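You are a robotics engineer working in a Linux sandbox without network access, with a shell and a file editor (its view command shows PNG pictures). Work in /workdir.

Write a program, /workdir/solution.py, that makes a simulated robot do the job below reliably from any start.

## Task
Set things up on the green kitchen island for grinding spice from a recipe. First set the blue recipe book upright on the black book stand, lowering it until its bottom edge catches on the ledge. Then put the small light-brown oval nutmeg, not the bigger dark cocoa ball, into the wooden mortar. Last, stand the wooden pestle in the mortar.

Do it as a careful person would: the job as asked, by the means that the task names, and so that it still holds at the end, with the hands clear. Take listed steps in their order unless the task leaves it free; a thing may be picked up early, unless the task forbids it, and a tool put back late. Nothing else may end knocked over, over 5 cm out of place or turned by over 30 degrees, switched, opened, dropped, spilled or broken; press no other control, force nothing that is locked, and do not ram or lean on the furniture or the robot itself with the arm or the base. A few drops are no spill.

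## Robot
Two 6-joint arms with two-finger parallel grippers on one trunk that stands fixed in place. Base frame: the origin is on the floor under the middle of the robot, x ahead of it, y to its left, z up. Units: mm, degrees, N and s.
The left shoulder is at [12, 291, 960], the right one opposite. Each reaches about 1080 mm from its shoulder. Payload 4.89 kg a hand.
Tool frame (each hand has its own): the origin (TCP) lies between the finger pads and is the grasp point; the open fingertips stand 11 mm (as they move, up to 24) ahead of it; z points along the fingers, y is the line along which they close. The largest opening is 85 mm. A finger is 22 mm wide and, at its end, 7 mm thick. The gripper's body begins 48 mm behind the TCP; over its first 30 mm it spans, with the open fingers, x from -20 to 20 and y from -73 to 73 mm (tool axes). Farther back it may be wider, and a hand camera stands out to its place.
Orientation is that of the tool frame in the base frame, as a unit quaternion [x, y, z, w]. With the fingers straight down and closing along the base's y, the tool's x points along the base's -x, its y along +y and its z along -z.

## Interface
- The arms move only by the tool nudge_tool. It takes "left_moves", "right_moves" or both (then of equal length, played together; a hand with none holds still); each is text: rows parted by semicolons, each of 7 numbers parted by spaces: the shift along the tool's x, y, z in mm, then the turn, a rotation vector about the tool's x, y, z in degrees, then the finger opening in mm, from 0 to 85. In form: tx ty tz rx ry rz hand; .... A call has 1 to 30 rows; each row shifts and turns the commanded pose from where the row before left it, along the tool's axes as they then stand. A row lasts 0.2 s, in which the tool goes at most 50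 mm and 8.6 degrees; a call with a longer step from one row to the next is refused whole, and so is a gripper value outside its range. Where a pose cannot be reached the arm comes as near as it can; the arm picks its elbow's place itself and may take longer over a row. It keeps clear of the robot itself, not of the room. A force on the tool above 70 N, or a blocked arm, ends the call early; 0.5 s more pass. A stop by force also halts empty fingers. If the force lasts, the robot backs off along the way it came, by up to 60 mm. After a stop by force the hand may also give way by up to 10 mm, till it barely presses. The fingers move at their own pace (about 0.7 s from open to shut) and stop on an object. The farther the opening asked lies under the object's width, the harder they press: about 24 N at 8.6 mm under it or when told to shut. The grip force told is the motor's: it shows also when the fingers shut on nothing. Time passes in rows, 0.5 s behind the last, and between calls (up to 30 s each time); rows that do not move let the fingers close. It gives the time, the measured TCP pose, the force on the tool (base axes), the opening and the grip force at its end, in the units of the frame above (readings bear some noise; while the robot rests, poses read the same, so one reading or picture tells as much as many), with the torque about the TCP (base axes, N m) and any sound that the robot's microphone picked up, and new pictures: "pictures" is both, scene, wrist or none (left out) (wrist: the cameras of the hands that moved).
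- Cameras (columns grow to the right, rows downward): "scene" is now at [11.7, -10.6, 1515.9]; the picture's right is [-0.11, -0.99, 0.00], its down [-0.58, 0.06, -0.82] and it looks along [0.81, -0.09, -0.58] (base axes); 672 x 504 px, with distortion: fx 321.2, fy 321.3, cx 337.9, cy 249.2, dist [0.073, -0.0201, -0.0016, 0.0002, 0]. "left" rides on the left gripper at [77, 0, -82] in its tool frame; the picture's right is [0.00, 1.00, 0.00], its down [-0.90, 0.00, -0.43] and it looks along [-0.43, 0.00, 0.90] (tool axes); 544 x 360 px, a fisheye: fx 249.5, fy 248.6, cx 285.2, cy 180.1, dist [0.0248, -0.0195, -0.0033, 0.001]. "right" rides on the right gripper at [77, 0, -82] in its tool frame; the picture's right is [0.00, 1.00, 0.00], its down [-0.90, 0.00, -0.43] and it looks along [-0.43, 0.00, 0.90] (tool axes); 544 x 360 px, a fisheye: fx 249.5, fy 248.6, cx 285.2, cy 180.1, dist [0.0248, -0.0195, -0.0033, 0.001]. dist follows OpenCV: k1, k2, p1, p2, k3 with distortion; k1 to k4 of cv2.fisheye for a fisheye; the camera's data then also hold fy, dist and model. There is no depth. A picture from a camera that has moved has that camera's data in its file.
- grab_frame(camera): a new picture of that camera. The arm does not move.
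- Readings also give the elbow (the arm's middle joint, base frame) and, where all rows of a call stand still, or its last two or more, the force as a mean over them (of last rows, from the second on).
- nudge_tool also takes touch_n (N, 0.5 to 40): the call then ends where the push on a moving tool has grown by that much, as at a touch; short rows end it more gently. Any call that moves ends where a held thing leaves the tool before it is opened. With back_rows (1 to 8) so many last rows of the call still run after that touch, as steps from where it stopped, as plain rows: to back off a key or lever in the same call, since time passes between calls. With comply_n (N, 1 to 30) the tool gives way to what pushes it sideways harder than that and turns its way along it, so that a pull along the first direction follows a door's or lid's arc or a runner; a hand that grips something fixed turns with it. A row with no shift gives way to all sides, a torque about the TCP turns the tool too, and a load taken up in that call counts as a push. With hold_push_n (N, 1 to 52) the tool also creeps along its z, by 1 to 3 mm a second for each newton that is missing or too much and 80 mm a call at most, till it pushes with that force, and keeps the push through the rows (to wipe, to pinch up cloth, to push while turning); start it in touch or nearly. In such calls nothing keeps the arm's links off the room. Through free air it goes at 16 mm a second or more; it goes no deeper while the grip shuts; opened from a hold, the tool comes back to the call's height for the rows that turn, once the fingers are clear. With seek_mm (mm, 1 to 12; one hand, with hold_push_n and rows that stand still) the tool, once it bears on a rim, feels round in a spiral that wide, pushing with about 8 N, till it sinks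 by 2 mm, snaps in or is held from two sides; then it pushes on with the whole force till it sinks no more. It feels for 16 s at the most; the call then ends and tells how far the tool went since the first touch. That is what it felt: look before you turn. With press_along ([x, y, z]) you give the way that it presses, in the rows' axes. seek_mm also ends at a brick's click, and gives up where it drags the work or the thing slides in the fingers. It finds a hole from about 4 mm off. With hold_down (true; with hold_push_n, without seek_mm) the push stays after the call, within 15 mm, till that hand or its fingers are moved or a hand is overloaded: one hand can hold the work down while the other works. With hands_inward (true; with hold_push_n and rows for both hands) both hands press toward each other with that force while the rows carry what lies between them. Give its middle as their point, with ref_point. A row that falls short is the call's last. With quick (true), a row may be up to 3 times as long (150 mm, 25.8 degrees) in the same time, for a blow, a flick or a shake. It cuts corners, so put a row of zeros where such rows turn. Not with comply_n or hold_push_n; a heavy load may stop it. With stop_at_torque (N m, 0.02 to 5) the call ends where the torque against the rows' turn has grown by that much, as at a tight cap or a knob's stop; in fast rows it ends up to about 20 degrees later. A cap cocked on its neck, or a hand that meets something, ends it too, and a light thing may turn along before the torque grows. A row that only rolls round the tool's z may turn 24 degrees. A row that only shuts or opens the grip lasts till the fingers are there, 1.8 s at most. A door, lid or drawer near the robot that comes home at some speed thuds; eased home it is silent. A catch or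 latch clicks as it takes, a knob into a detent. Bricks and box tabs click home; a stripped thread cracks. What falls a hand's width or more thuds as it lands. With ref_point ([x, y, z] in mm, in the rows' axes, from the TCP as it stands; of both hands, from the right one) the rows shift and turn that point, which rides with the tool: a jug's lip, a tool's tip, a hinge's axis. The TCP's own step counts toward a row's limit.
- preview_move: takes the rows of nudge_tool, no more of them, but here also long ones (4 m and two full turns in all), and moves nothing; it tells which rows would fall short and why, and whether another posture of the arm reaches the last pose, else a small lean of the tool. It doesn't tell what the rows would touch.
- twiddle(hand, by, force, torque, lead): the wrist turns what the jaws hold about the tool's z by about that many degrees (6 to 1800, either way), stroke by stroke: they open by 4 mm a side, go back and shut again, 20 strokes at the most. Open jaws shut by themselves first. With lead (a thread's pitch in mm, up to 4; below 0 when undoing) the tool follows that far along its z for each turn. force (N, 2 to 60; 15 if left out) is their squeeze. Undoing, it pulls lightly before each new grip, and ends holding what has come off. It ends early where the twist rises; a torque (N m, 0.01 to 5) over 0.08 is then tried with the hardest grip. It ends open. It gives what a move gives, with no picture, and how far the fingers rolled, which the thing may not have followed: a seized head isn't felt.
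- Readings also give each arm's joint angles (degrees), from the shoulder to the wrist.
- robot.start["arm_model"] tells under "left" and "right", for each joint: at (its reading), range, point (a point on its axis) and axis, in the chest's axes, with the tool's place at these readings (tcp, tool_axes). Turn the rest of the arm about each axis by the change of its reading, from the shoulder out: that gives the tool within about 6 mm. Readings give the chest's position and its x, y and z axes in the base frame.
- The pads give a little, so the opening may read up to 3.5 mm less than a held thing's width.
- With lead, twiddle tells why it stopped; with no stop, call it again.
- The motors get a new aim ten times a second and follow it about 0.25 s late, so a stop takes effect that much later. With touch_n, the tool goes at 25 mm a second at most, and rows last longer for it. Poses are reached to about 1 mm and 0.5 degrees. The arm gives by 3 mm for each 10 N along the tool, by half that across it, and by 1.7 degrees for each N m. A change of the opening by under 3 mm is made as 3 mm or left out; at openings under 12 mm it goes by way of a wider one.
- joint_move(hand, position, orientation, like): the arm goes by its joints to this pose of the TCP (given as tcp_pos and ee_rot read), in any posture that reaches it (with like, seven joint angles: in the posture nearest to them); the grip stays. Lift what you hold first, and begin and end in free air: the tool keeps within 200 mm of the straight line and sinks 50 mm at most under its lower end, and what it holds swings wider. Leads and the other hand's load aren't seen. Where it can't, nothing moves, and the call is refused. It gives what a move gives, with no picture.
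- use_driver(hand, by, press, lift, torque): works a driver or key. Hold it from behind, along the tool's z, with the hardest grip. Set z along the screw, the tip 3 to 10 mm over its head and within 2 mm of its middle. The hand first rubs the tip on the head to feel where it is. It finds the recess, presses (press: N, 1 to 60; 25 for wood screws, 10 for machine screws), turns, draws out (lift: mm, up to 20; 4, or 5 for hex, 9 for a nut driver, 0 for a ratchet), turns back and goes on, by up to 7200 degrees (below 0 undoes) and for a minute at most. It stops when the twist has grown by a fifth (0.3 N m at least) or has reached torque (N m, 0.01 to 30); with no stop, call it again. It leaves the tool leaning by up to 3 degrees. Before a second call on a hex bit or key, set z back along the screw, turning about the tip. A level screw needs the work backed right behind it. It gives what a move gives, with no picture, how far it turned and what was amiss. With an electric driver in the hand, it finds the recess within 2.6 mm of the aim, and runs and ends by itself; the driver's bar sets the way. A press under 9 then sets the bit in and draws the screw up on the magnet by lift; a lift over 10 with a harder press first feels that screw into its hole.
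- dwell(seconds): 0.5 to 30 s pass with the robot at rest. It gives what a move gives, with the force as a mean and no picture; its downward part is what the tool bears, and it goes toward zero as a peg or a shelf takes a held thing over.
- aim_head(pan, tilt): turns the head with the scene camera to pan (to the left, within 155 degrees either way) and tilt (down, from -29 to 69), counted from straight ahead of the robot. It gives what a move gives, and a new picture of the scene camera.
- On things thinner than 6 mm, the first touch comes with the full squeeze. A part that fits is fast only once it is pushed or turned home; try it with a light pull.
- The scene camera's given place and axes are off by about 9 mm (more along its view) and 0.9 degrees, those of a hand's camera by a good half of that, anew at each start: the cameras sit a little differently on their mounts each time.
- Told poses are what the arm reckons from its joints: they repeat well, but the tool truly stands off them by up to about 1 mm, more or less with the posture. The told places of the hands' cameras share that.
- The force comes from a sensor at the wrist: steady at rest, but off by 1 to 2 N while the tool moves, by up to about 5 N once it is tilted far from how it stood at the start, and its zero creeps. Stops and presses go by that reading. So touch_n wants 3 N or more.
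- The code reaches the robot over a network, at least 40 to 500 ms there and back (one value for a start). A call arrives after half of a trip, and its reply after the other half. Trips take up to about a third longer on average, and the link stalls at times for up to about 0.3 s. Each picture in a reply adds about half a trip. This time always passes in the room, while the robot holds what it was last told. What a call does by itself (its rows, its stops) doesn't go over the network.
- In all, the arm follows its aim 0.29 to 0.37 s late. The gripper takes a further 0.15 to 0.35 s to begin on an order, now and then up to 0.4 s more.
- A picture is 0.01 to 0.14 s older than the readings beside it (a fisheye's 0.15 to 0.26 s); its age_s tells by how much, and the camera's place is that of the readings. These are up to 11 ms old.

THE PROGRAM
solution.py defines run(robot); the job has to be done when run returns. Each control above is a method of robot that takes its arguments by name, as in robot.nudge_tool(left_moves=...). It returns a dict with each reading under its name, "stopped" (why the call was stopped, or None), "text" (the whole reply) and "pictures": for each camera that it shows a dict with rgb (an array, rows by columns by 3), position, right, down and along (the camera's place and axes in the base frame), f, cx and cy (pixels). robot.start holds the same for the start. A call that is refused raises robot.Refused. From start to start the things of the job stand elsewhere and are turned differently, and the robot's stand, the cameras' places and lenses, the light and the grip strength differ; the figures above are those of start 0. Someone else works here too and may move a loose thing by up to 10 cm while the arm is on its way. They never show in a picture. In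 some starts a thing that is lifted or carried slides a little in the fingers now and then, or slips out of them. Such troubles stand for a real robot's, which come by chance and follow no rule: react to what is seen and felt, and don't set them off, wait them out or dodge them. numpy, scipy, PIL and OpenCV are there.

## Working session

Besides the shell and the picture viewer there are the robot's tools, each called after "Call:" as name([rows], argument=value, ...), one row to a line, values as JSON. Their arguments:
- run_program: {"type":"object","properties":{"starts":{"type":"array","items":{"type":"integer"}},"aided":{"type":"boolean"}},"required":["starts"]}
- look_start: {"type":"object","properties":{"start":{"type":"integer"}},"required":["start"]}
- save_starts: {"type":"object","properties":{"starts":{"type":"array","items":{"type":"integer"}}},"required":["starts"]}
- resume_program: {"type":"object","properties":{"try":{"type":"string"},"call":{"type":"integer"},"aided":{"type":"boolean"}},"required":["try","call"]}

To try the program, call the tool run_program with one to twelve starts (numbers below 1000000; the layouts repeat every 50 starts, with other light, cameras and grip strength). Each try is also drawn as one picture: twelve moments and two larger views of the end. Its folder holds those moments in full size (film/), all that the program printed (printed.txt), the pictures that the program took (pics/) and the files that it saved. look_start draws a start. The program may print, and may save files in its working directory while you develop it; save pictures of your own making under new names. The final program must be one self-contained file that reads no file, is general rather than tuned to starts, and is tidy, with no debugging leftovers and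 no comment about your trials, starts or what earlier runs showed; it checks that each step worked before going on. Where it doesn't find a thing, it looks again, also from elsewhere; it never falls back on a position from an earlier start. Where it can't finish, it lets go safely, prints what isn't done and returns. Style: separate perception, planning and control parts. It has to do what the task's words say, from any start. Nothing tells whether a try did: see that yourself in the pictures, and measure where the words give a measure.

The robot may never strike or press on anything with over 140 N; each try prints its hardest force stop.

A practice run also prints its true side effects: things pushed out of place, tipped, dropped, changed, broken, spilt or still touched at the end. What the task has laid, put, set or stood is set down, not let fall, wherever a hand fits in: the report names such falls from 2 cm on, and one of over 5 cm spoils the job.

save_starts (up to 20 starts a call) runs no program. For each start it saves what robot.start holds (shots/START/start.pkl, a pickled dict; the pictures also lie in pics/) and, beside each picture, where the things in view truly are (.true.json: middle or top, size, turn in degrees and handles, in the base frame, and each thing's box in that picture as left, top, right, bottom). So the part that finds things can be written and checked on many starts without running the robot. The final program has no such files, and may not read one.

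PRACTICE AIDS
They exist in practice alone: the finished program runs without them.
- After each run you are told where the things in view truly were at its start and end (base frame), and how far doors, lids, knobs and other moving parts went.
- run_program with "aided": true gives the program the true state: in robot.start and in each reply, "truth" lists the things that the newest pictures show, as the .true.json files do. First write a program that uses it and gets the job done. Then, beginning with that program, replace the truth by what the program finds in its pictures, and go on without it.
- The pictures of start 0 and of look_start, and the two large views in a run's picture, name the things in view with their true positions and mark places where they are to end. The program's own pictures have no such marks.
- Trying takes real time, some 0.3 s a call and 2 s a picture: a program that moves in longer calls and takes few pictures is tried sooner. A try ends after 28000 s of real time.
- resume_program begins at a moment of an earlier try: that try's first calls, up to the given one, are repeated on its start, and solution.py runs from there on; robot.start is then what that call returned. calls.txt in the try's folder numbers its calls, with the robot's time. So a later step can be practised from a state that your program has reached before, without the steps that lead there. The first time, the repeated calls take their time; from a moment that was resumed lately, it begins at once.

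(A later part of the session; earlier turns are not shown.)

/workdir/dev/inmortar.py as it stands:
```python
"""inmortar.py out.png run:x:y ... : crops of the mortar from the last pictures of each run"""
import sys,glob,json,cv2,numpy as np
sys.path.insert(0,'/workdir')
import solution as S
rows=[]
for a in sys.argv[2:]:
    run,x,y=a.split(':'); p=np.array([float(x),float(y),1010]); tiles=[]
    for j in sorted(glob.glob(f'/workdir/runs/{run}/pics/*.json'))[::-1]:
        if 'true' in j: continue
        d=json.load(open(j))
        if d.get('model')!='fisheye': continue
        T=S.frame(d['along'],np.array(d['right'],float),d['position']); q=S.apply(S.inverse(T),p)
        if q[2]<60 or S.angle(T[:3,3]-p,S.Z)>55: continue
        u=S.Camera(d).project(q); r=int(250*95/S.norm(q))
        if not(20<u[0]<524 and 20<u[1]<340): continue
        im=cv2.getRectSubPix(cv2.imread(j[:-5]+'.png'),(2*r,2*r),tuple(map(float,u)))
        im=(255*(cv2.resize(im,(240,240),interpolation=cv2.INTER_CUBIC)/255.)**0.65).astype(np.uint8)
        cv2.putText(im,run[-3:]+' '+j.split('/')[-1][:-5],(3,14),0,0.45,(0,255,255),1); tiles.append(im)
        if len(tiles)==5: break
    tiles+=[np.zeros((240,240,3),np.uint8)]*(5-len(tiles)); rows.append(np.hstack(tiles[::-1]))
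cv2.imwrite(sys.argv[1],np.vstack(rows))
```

View /tmp/m41.png

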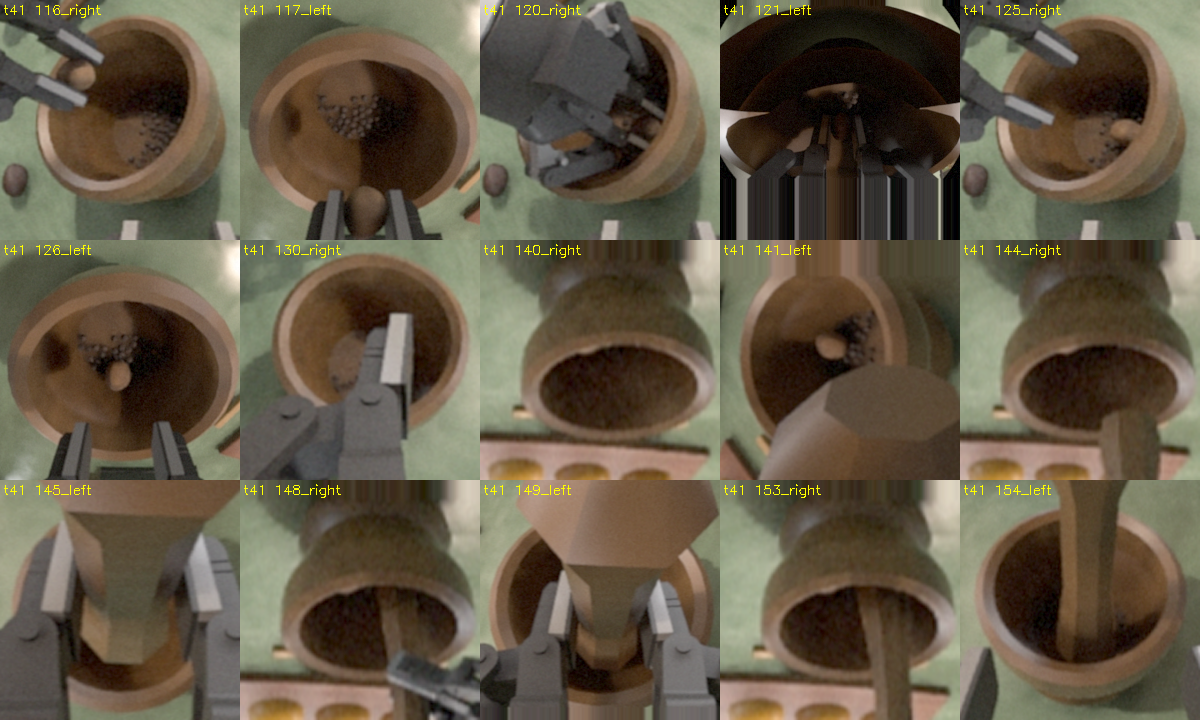

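Call:
run_program(starts=[390,391,392,393,394,395,396,397,398,399,366,368])

```text
start 390: the program ran to its end; ended at 308 s after 110 calls; force stops 0; side effects: none; picture: runs/043_start390/film.png
truly, at the start (base frame, mm): recipe book middle [638.0, -340.0, 1048.0], turned -90.0 degrees; book stand middle [822.0, -4.0, 1041.0], turned 31.0 degrees; nutmeg middle [527.0, -49.0, 950.0], turned -5.0 degrees; wooden mortar middle [754.0, 269.0, 993.0], turned -54.0 degrees; pestle middle [809.0, 413.0, 961.0], turned -180.0 degrees
truly, at the end (base frame, mm): recipe book middle [818.0, -3.0, 1059.0], turned 31.0 degrees; book stand middle [822.0, -4.0, 1041.0], turned 31.0 degrees; nutmeg middle [727.0, 283.0, 989.0], turned -22.0 degrees; wooden mortar middle [754.0, 269.0, 993.0], turned -54.0 degrees; pestle middle [767.0, 253.0, 1075.0], turned -103.0 degrees; soup pot middle [580.0, -340.0, 1020.0], turned 90.0 degrees
truly, parts that move: left island drawer slides from 0 (shut) to 343 (open) mm: 0 at the start, 0 to 0 on the way, 0 at the end

start 391: the program ran to its end; ended at 365 s after 125 calls; force stops 0; side effects: none; picture: runs/043_start391/film.png
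truly, at the start (base frame, mm): recipe book middle [688.0, -340.0, 1048.0], turned -90.0 degrees; book stand middle [995.0, -67.0, 1041.0], turned -152.0 degrees; nutmeg middle [503.0, 187.0, 950.0], turned 166.0 degrees; wooden mortar middle [786.0, 189.0, 993.0], turned 120.0 degrees; pestle middle [859.0, 414.0, 961.0], turned -180.0 degrees
truly, at the end (base frame, mm): recipe book middle [996.0, -71.0, 1060.0], turned -152.0 degrees; book stand middle [996.0, -67.0, 1041.0], turned -152.0 degrees; wooden mortar middle [786.0, 189.0, 993.0], turned 120.0 degrees; pestle middle [768.0, 202.0, 1075.0], turned 76.0 degrees; soup pot middle [630.0, -340.0, 1020.0], turned 90.0 degrees
truly, parts that move: left island drawer slides from 0 (shut) to 343 (open) mm: 0 at the start, 0 to 0 on the way, 0 at the end

start 392: the program ran to its end; ended at 328 s after 122 calls; force stops 0; side effects: none; picture: runs/043_start392/film.png
truly, at the start (base frame, mm): recipe book middle [588.0, -390.0, 1048.0], turned -90.0 degrees; book stand middle [659.0, -94.0, 1041.0], turned -123.0 degrees; nutmeg middle [450.0, 263.0, 950.0], turned 65.0 degrees; wooden mortar middle [690.0, 198.0, 993.0], turned -61.0 degrees; pestle middle [759.0, 363.0, 961.0], turned -180.0 degrees
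truly, at the end (base frame, mm): recipe book middle [662.0, -98.0, 1060.0], turned -123.0 degrees; book stand middle [659.0, -94.0, 1041.0], turned -123.0 degrees; nutmeg middle [686.0, 218.0, 990.0], turned 137.0 degrees; wooden mortar middle [690.0, 198.0, 993.0], turned -61.0 degrees; pestle middle [698.0, 178.0, 1075.0], turned -110.0 degrees; soup pot middle [530.0, -390.0, 1020.0], turned 90.0 degrees; lid middle [710.0, 470.0, 1052.0], turned -100.0 degrees
truly, parts that move: left island drawer slides from 0 (shut) to 343 (open) mm: 0 at the start, 0 to 0 on the way, 0 at the end
Trying again: the pestle slipped out of the fingers.

start 393: the program ran to its end; ended at 270 s after 108 calls; force stops 0; side effects: none; picture: runs/043_start393/film.png
truly, at the start (base frame, mm): recipe book middle [688.0, -340.0, 1048.0], turned -90.0 degrees; book stand middle [988.0, -57.0, 1041.0], turned -1.0 degrees; nutmeg middle [726.0, 166.0, 950.0], turned -153.0 degrees; wooden mortar middle [826.0, 294.0, 993.0], turned 7.0 degrees; pestle middle [859.0, 413.0, 961.0], turned -180.0 degrees
truly, at the end (base frame, mm): recipe book middle [982.0, -55.0, 1059.0], turned -1.0 degrees; book stand middle [988.0, -57.0, 1041.0], turned -1.0 degrees; nutmeg middle [799.0, 284.0, 990.0], turned -157.0 degrees; wooden mortar middle [825.0, 292.0, 993.0], turned 7.0 degrees; pestle middle [846.0, 292.0, 1075.0], turned -43.0 degrees; soup pot middle [630.0, -340.0, 1020.0], turned 90.0 degrees
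truly, parts that move: left island drawer slides from 0 (shut) to 343 (open) mm: 0 at the start, 0 to 0 on the way, 0 at the end

start 394: the program ran to its end; ended at 273 s after 108 calls; force stops 0; side effects: none; picture: runs/043_start394/film.png
truly, at the start (base frame, mm): recipe book middle [588.0, -290.0, 1048.0], turned -90.0 degrees; book stand middle [808.0, -7.0, 1041.0], turned -67.0 degrees; nutmeg middle [482.0, 430.0, 950.0], turned 100.0 degrees; wooden mortar middle [683.0, 234.0, 993.0], turned 57.0 degrees; pestle middle [759.0, 464.0, 961.0], turned -180.0 degrees
truly, at the end (base frame, mm): recipe book middle [808.0, -1.0, 1059.0], turned -67.0 degrees; book stand middle [809.0, -7.0, 1041.0], turned -67.0 degrees; wooden mortar middle [683.0, 234.0, 993.0], turned 57.0 degrees; pestle middle [694.0, 252.0, 1075.0], turned 9.0 degrees; soup pot middle [530.0, -290.0, 1020.0], turned 90.0 degrees; cocoa ball middle [520.0, 330.0, 956.0], turned 90.0 degrees; lid middle [710.0, 570.0, 1052.0], turned -100.0 degrees
truly, parts that move: left island drawer slides from 0 (shut) to 343 (open) mm: 0 at the start, 0 to 0 on the way, 0 at the end

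start 395: the program ran to its end; ended at 380 s after 135 calls; force stops 0; side effects: none; picture: runs/043_start395/film.png
truly, at the start (base frame, mm): recipe book middle [688.0, -340.0, 1048.0], turned -90.0 degrees; book stand middle [853.0, -56.0, 1041.0], turned -176.0 degrees; nutmeg middle [663.0, -36.0, 950.0], turned 79.0 degrees; wooden mortar middle [768.0, 172.0, 993.0], turned 16.0 degrees; pestle middle [859.0, 413.0, 961.0], turned -180.0 degrees
truly, at the end (base frame, mm): recipe book middle [853.0, -60.0, 1059.0], turned -176.0 degrees; book stand middle [853.0, -57.0, 1041.0], turned -176.0 degrees; nutmeg middle [745.0, 163.0, 990.0], turned 36.0 degrees; wooden mortar middle [768.0, 172.0, 993.0], turned 16.0 degrees; pestle middle [789.0, 180.0, 1075.0], turned -31.0 degrees; soup pot middle [630.0, -340.0, 1020.0], turned 90.0 degrees
truly, parts that move: left island drawer slides from 0 (shut) to 343 (open) mm: 0 at the start, 0 to 0 on the way, 0 at the end
Trying again: there is no free way for the arm.

start 396: the program ran to its end; ended at 323 s after 114 calls; force stops 0; side effects: none; picture: runs/043_start396/film.png
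truly, at the start (base frame, mm): recipe book middle [638.0, -340.0, 1048.0], turned -90.0 degrees; book stand middle [767.0, 29.0, 1041.0], turned 3.0 degrees; nutmeg middle [610.0, 86.0, 950.0], turned -175.0 degrees; wooden mortar middle [750.0, 212.0, 993.0], turned 173.0 degrees; pestle middle [809.0, 413.0, 961.0], turned -180.0 degrees
truly, at the end (base frame, mm): recipe book middle [763.0, 31.0, 1059.0], turned 3.0 degrees; book stand middle [767.0, 29.0, 1041.0], turned 3.0 degrees; wooden mortar middle [750.0, 212.0, 993.0], turned 173.0 degrees; pestle middle [732.0, 215.0, 1075.0], turned 123.0 degrees; soup pot middle [580.0, -340.0, 1020.0], turned 90.0 degrees
truly, parts that move: left island drawer slides from 0 (shut) to 343 (open) mm: 0 at the start, 0 to 0 on the way, 0 at the end
Trying again: there is no free way for the arm.

start 397: the program ran to its end; ended at 401 s after 134 calls; force stops 0; side effects: none; picture: runs/043_start397/film.png
truly, at the start (base frame, mm): recipe book middle [638.0, -340.0, 1048.0], turned -90.0 degrees; book stand middle [824.0, -24.0, 1041.0], turned 18.0 degrees; nutmeg middle [515.0, 180.0, 950.0], turned -102.0 degrees; wooden mortar middle [792.0, 180.0, 993.0], turned 70.0 degrees; pestle middle [809.0, 413.0, 961.0], turned -180.0 degrees
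truly, at the end (base frame, mm): recipe book middle [820.0, -23.0, 1059.0], turned 18.0 degrees; book stand middle [824.0, -24.0, 1041.0], turned 18.0 degrees; wooden mortar middle [792.0, 180.0, 993.0], turned 69.0 degrees; pestle middle [800.0, 201.0, 1075.0], turned 22.0 degrees; soup pot middle [580.0, -340.0, 1020.0], turned 90.0 degrees
truly, parts that move: left island drawer slides from 0 (shut) to 343 (open) mm: 0 at the start, 0 to 0 on the way, 0 at the end
Trying again: there is no free way for the arm.

start 398: the program ran to its end; ended at 275 s after 107 calls; force stops 0; side effects: none; picture: runs/043_start398/film.png
truly, at the start (base frame, mm): recipe book middle [638.0, -340.0, 1048.0], turned -90.0 degrees; book stand middle [797.0, -11.0, 1041.0], turned 113.0 degrees; nutmeg middle [649.0, 337.0, 950.0], turned -2.0 degrees; wooden mortar middle [704.0, 192.0, 993.0], turned -100.0 degrees; pestle middle [809.0, 413.0, 961.0], turned -180.0 degrees
truly, at the end (base frame, mm): recipe book middle [793.0, -12.0, 1060.0], turned 113.0 degrees; book stand middle [797.0, -11.0, 1041.0], turned 113.0 degrees; nutmeg middle [701.0, 216.0, 989.0], turned -159.0 degrees; wooden mortar middle [704.0, 192.0, 993.0], turned -100.0 degrees; pestle middle [708.0, 170.0, 1075.0], turned -144.0 degrees; soup pot middle [580.0, -340.0, 1020.0], turned 90.0 degrees

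start 399: the program ran to its end; ended at 402 s after 153 calls; force stops 0; side effects: none; picture: runs/043_start399/film.png
truly, at the start (base frame, mm): recipe book middle [638.0, -390.0, 1048.0], turned -90.0 degrees; book stand middle [881.0, -76.0, 1041.0], turned 24.0 degrees; nutmeg middle [620.0, -66.0, 950.0], turned 87.0 degrees; wooden mortar middle [742.0, 218.0, 993.0], turned -55.0 degrees; pestle middle [809.0, 363.0, 961.0], turned -180.0 degrees
truly, at the end (base frame, mm): recipe book middle [878.0, -74.0, 1059.0], turned 24.0 degrees; book stand middle [881.0, -76.0, 1041.0], turned 24.0 degrees; nutmeg middle [730.0, 240.0, 989.0], turned 117.0 degrees; wooden mortar middle [742.0, 218.0, 993.0], turned -55.0 degrees; pestle middle [750.0, 201.0, 1075.0], turned -107.0 degrees; soup pot middle [580.0, -390.0, 1020.0], turned 90.0 degrees
truly, parts that move: left island drawer slides from 0 (shut) to 343 (open) mm: 0 at the start, 0 to 0 on the way, 0 at the end
Trying again: the pestle slipped out of the fingers.
Trying again: the pestle slipped out of the fingers.
Trying again: the pestle slipped out of the fingers.

start 366: the program ran to its end; ended at 537 s after 169 calls; force stops 0; side effects: none; picture: runs/043_start366/film.png
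truly, at the start (base frame, mm): recipe book middle [688.0, -340.0, 1048.0], turned -90.0 degrees; book stand middle [1010.0, -56.0, 1041.0], turned 93.0 degrees; nutmeg middle [499.0, 164.0, 950.0], turned 107.0 degrees; wooden mortar middle [801.0, -4.0, 993.0], turned -143.0 degrees; pestle middle [859.0, 413.0, 961.0], turned -180.0 degrees
truly, at the end (base frame, mm): recipe book middle [1006.0, -37.0, 1059.0], turned 93.0 degrees; book stand middle [1009.0, -56.0, 1041.0], turned 93.0 degrees; nutmeg middle [820.0, 5.0, 990.0], turned -4.0 degrees; wooden mortar middle [801.0, -4.0, 993.0], turned -143.0 degrees; pestle middle [786.0, -20.0, 1075.0], turned 171.0 degrees; soup pot middle [630.0, -340.0, 1020.0], turned 90.0 degrees
truly, parts that move: left island drawer slides from 0 (shut) to 343 (open) mm: 0 at the start, 0 to 0 on the way, 0 at the end
Trying again: there is no free way for the arm.

start 368: the program ran to its end; ended at 344 s after 117 calls; force stops 0; side effects: none; picture: runs/043_start368/film.png
truly, at the start (base frame, mm): recipe book middle [588.0, -340.0, 1048.0], turned -90.0 degrees; book stand middle [762.0, -61.0, 1041.0], turned 73.0 degrees; nutmeg middle [462.0, 269.0, 950.0], turned 180.0 degrees; wooden mortar middle [704.0, 219.0, 993.0], turned 38.0 degrees; pestle middle [759.0, 413.0, 961.0], turned -180.0 degrees
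truly, at the end (base frame, mm): recipe book middle [757.0, -61.0, 1060.0], turned 73.0 degrees; book stand middle [762.0, -61.0, 1041.0], turned 73.0 degrees; nutmeg middle [691.0, 191.0, 990.0], turned -114.0 degrees; wooden mortar middle [704.0, 219.0, 993.0], turned 38.0 degrees; pestle middle [720.0, 235.0, 1075.0], turned -9.0 degrees; soup pot middle [530.0, -340.0, 1020.0], turned 90.0 degrees; lid middle [710.0, 520.0, 1052.0], turned -100.0 degrees; cocoa ball middle [520.0, 280.0, 956.0], turned 90.0 degrees
```

```bash
cd /workdir; sed -e 's/len(tiles)==5/len(tiles)==10/; s/(5-len(tiles))/(10-len(tiles))/; s/240,240/160,160/g; s/0,0.45/0,0.4/' dev/inmortar.py > dev/inmortar10.py && python dev/inmortar10.py /tmp/m043.png 043_start391:786:189 043_start394:683:234 043_start396:750:212 043_start397:792:180
```

```text
(no output)
```

View /tmp/m043.png

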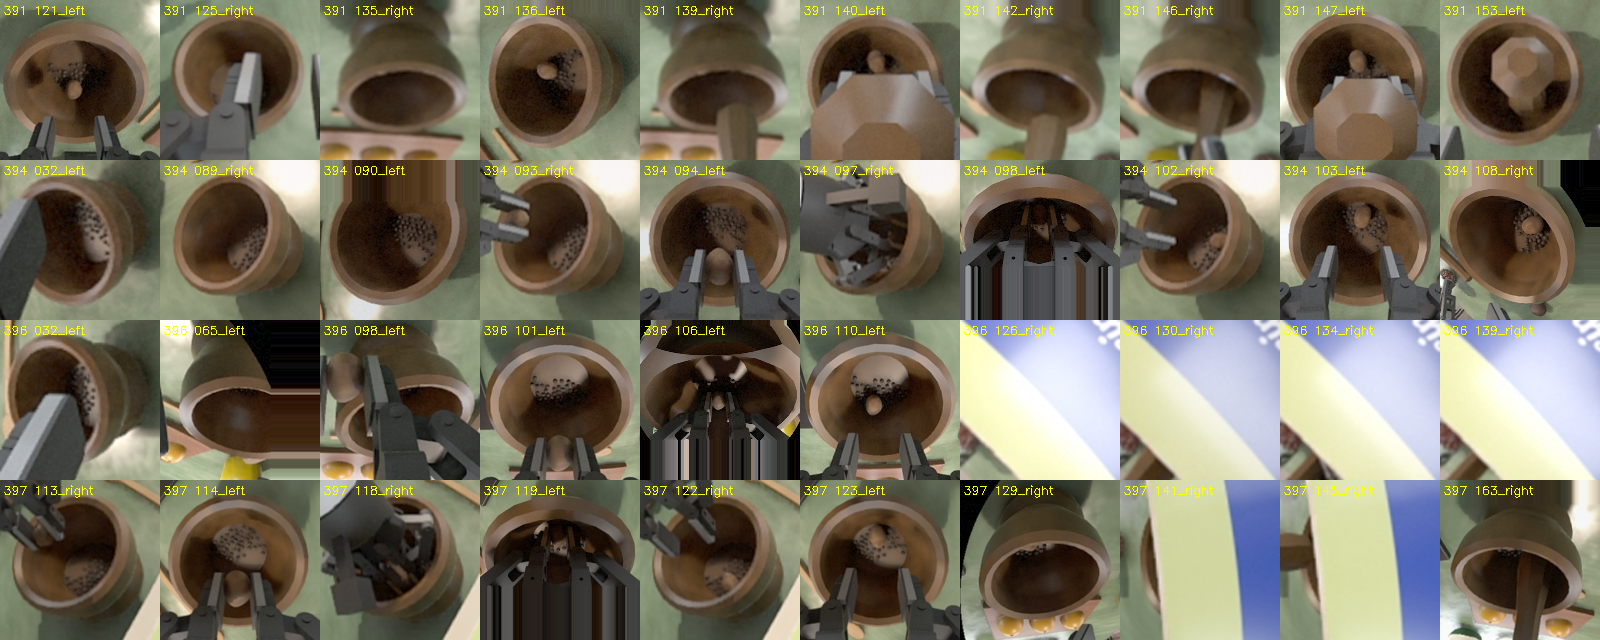

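```bash
cd /workdir && md5sum solution.py runs/041_start333/solution.py runs/042_start40/solution.py runs/043_start368/solution.py && sed -n 1,45p solution.py && echo ... && grep -n "print(\|^import\|^from\|^ *#[^=]*$" solution.py | grep -v "# =====" | cut -c1-150; mkdir -p /tmp/alone && cp solution.py /tmp/alone/ && cd /tmp/alone && python -c "import solution; print('imports alone', callable(solution.run))"; cd /workdir; cat runs/04[123]_*/printed.txt | cut -c1-90 | sort | uniq -c; grep -l "slipped" runs/04[123]_*/printed.txt
```

```text
977159d28e2f71c26ba9a635918830a2  solution.py
977159d28e2f71c26ba9a635918830a2  runs/041_start333/solution.py
977159d28e2f71c26ba9a635918830a2  runs/042_start40/solution.py
977159d28e2f71c26ba9a635918830a2  runs/043_start368/solution.py
"""Sets the kitchen island up for grinding spice.

The recipe book goes on its stand, then the nutmeg into the mortar, and last the pestle is stood in the mortar.

Perception fits models of the things to the edges in the hand cameras' pictures, and carves the free room out
of the same pictures. Planning chooses grasps, placements, viewpoints and routes in that room. Control carries
them out, looks again before each grasp and each release, and checks each step before it begins the next.
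"""

import contextlib
import itertools
import math
from dataclasses import dataclass
from functools import cache, cached_property

import cv2
import numpy as np
from scipy import ndimage
from scipy.spatial import ConvexHull
from scipy.spatial.distance import cdist
from scipy.spatial.transform import Rotation


class Trouble(Exception):
    """A step did not work out."""


class NoWay(Trouble):
    """No grasp, placement or route was found."""


class WrongGrasp(NoWay):
    """The held thing cannot be set down the way it is held."""


class Blocked(Trouble):
    """The arm met something that was not in its plan."""


class Lost(Trouble):
    """A thing was not found, wherever the cameras looked."""


# =============================================================================
# Geometry (mm and degrees; a pose is a 4 x 4 matrix, or a stack of them)
...
10:import contextlib
11:import itertools
12:import math
13:from dataclasses import dataclass
14:from functools import cache, cached_property
16:import cv2
17:import numpy as np
18:from scipy import ndimage
19:from scipy.spatial import ConvexHull
20:from scipy.spatial.distance import cdist
21:from scipy.spatial.transform import Rotation
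45:# Geometry (mm and degrees; a pose is a 4 x 4 matrix, or a stack of them)
151:# Model of the robot
261:# Models of the things
400:# The pot is known by its dark opening; a collar stands for its handles, whichever way they point.
431:# Perception: pictures
548:# Perception: fitting models to pictures
727:# Perception: the things and the room between them
991:# Planning: the three errands
1168:# Planning: grasps, placements, viewpoints and routes
1513:# Control: the hands
1656:# Control: the job
1659:# Each stop of a survey: the camera's place, the spot it looks at and the side that is up (left hand).
1898:                print(f'Trying again: {trouble}.')
1912:            print(f'Giving up: {trouble}. Not done: {", ".join(errand.words for errand in errands)}.')
imports alone True
      1 Trying again: no hand can take the recipe book where it lies.
      1 Trying again: the left arm did not get there: stopped in row 2 (left hand): the held thing
      7 Trying again: the pestle slipped out of the fingers.
      1 Trying again: the recipe book did not come down on the book stand as it should.
      5 Trying again: there is no free way for the arm.
runs/041_start334/printed.txt
runs/042_start44/printed.txt
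runs/043_start392/printed.txt
runs/043_start399/printed.txt
```

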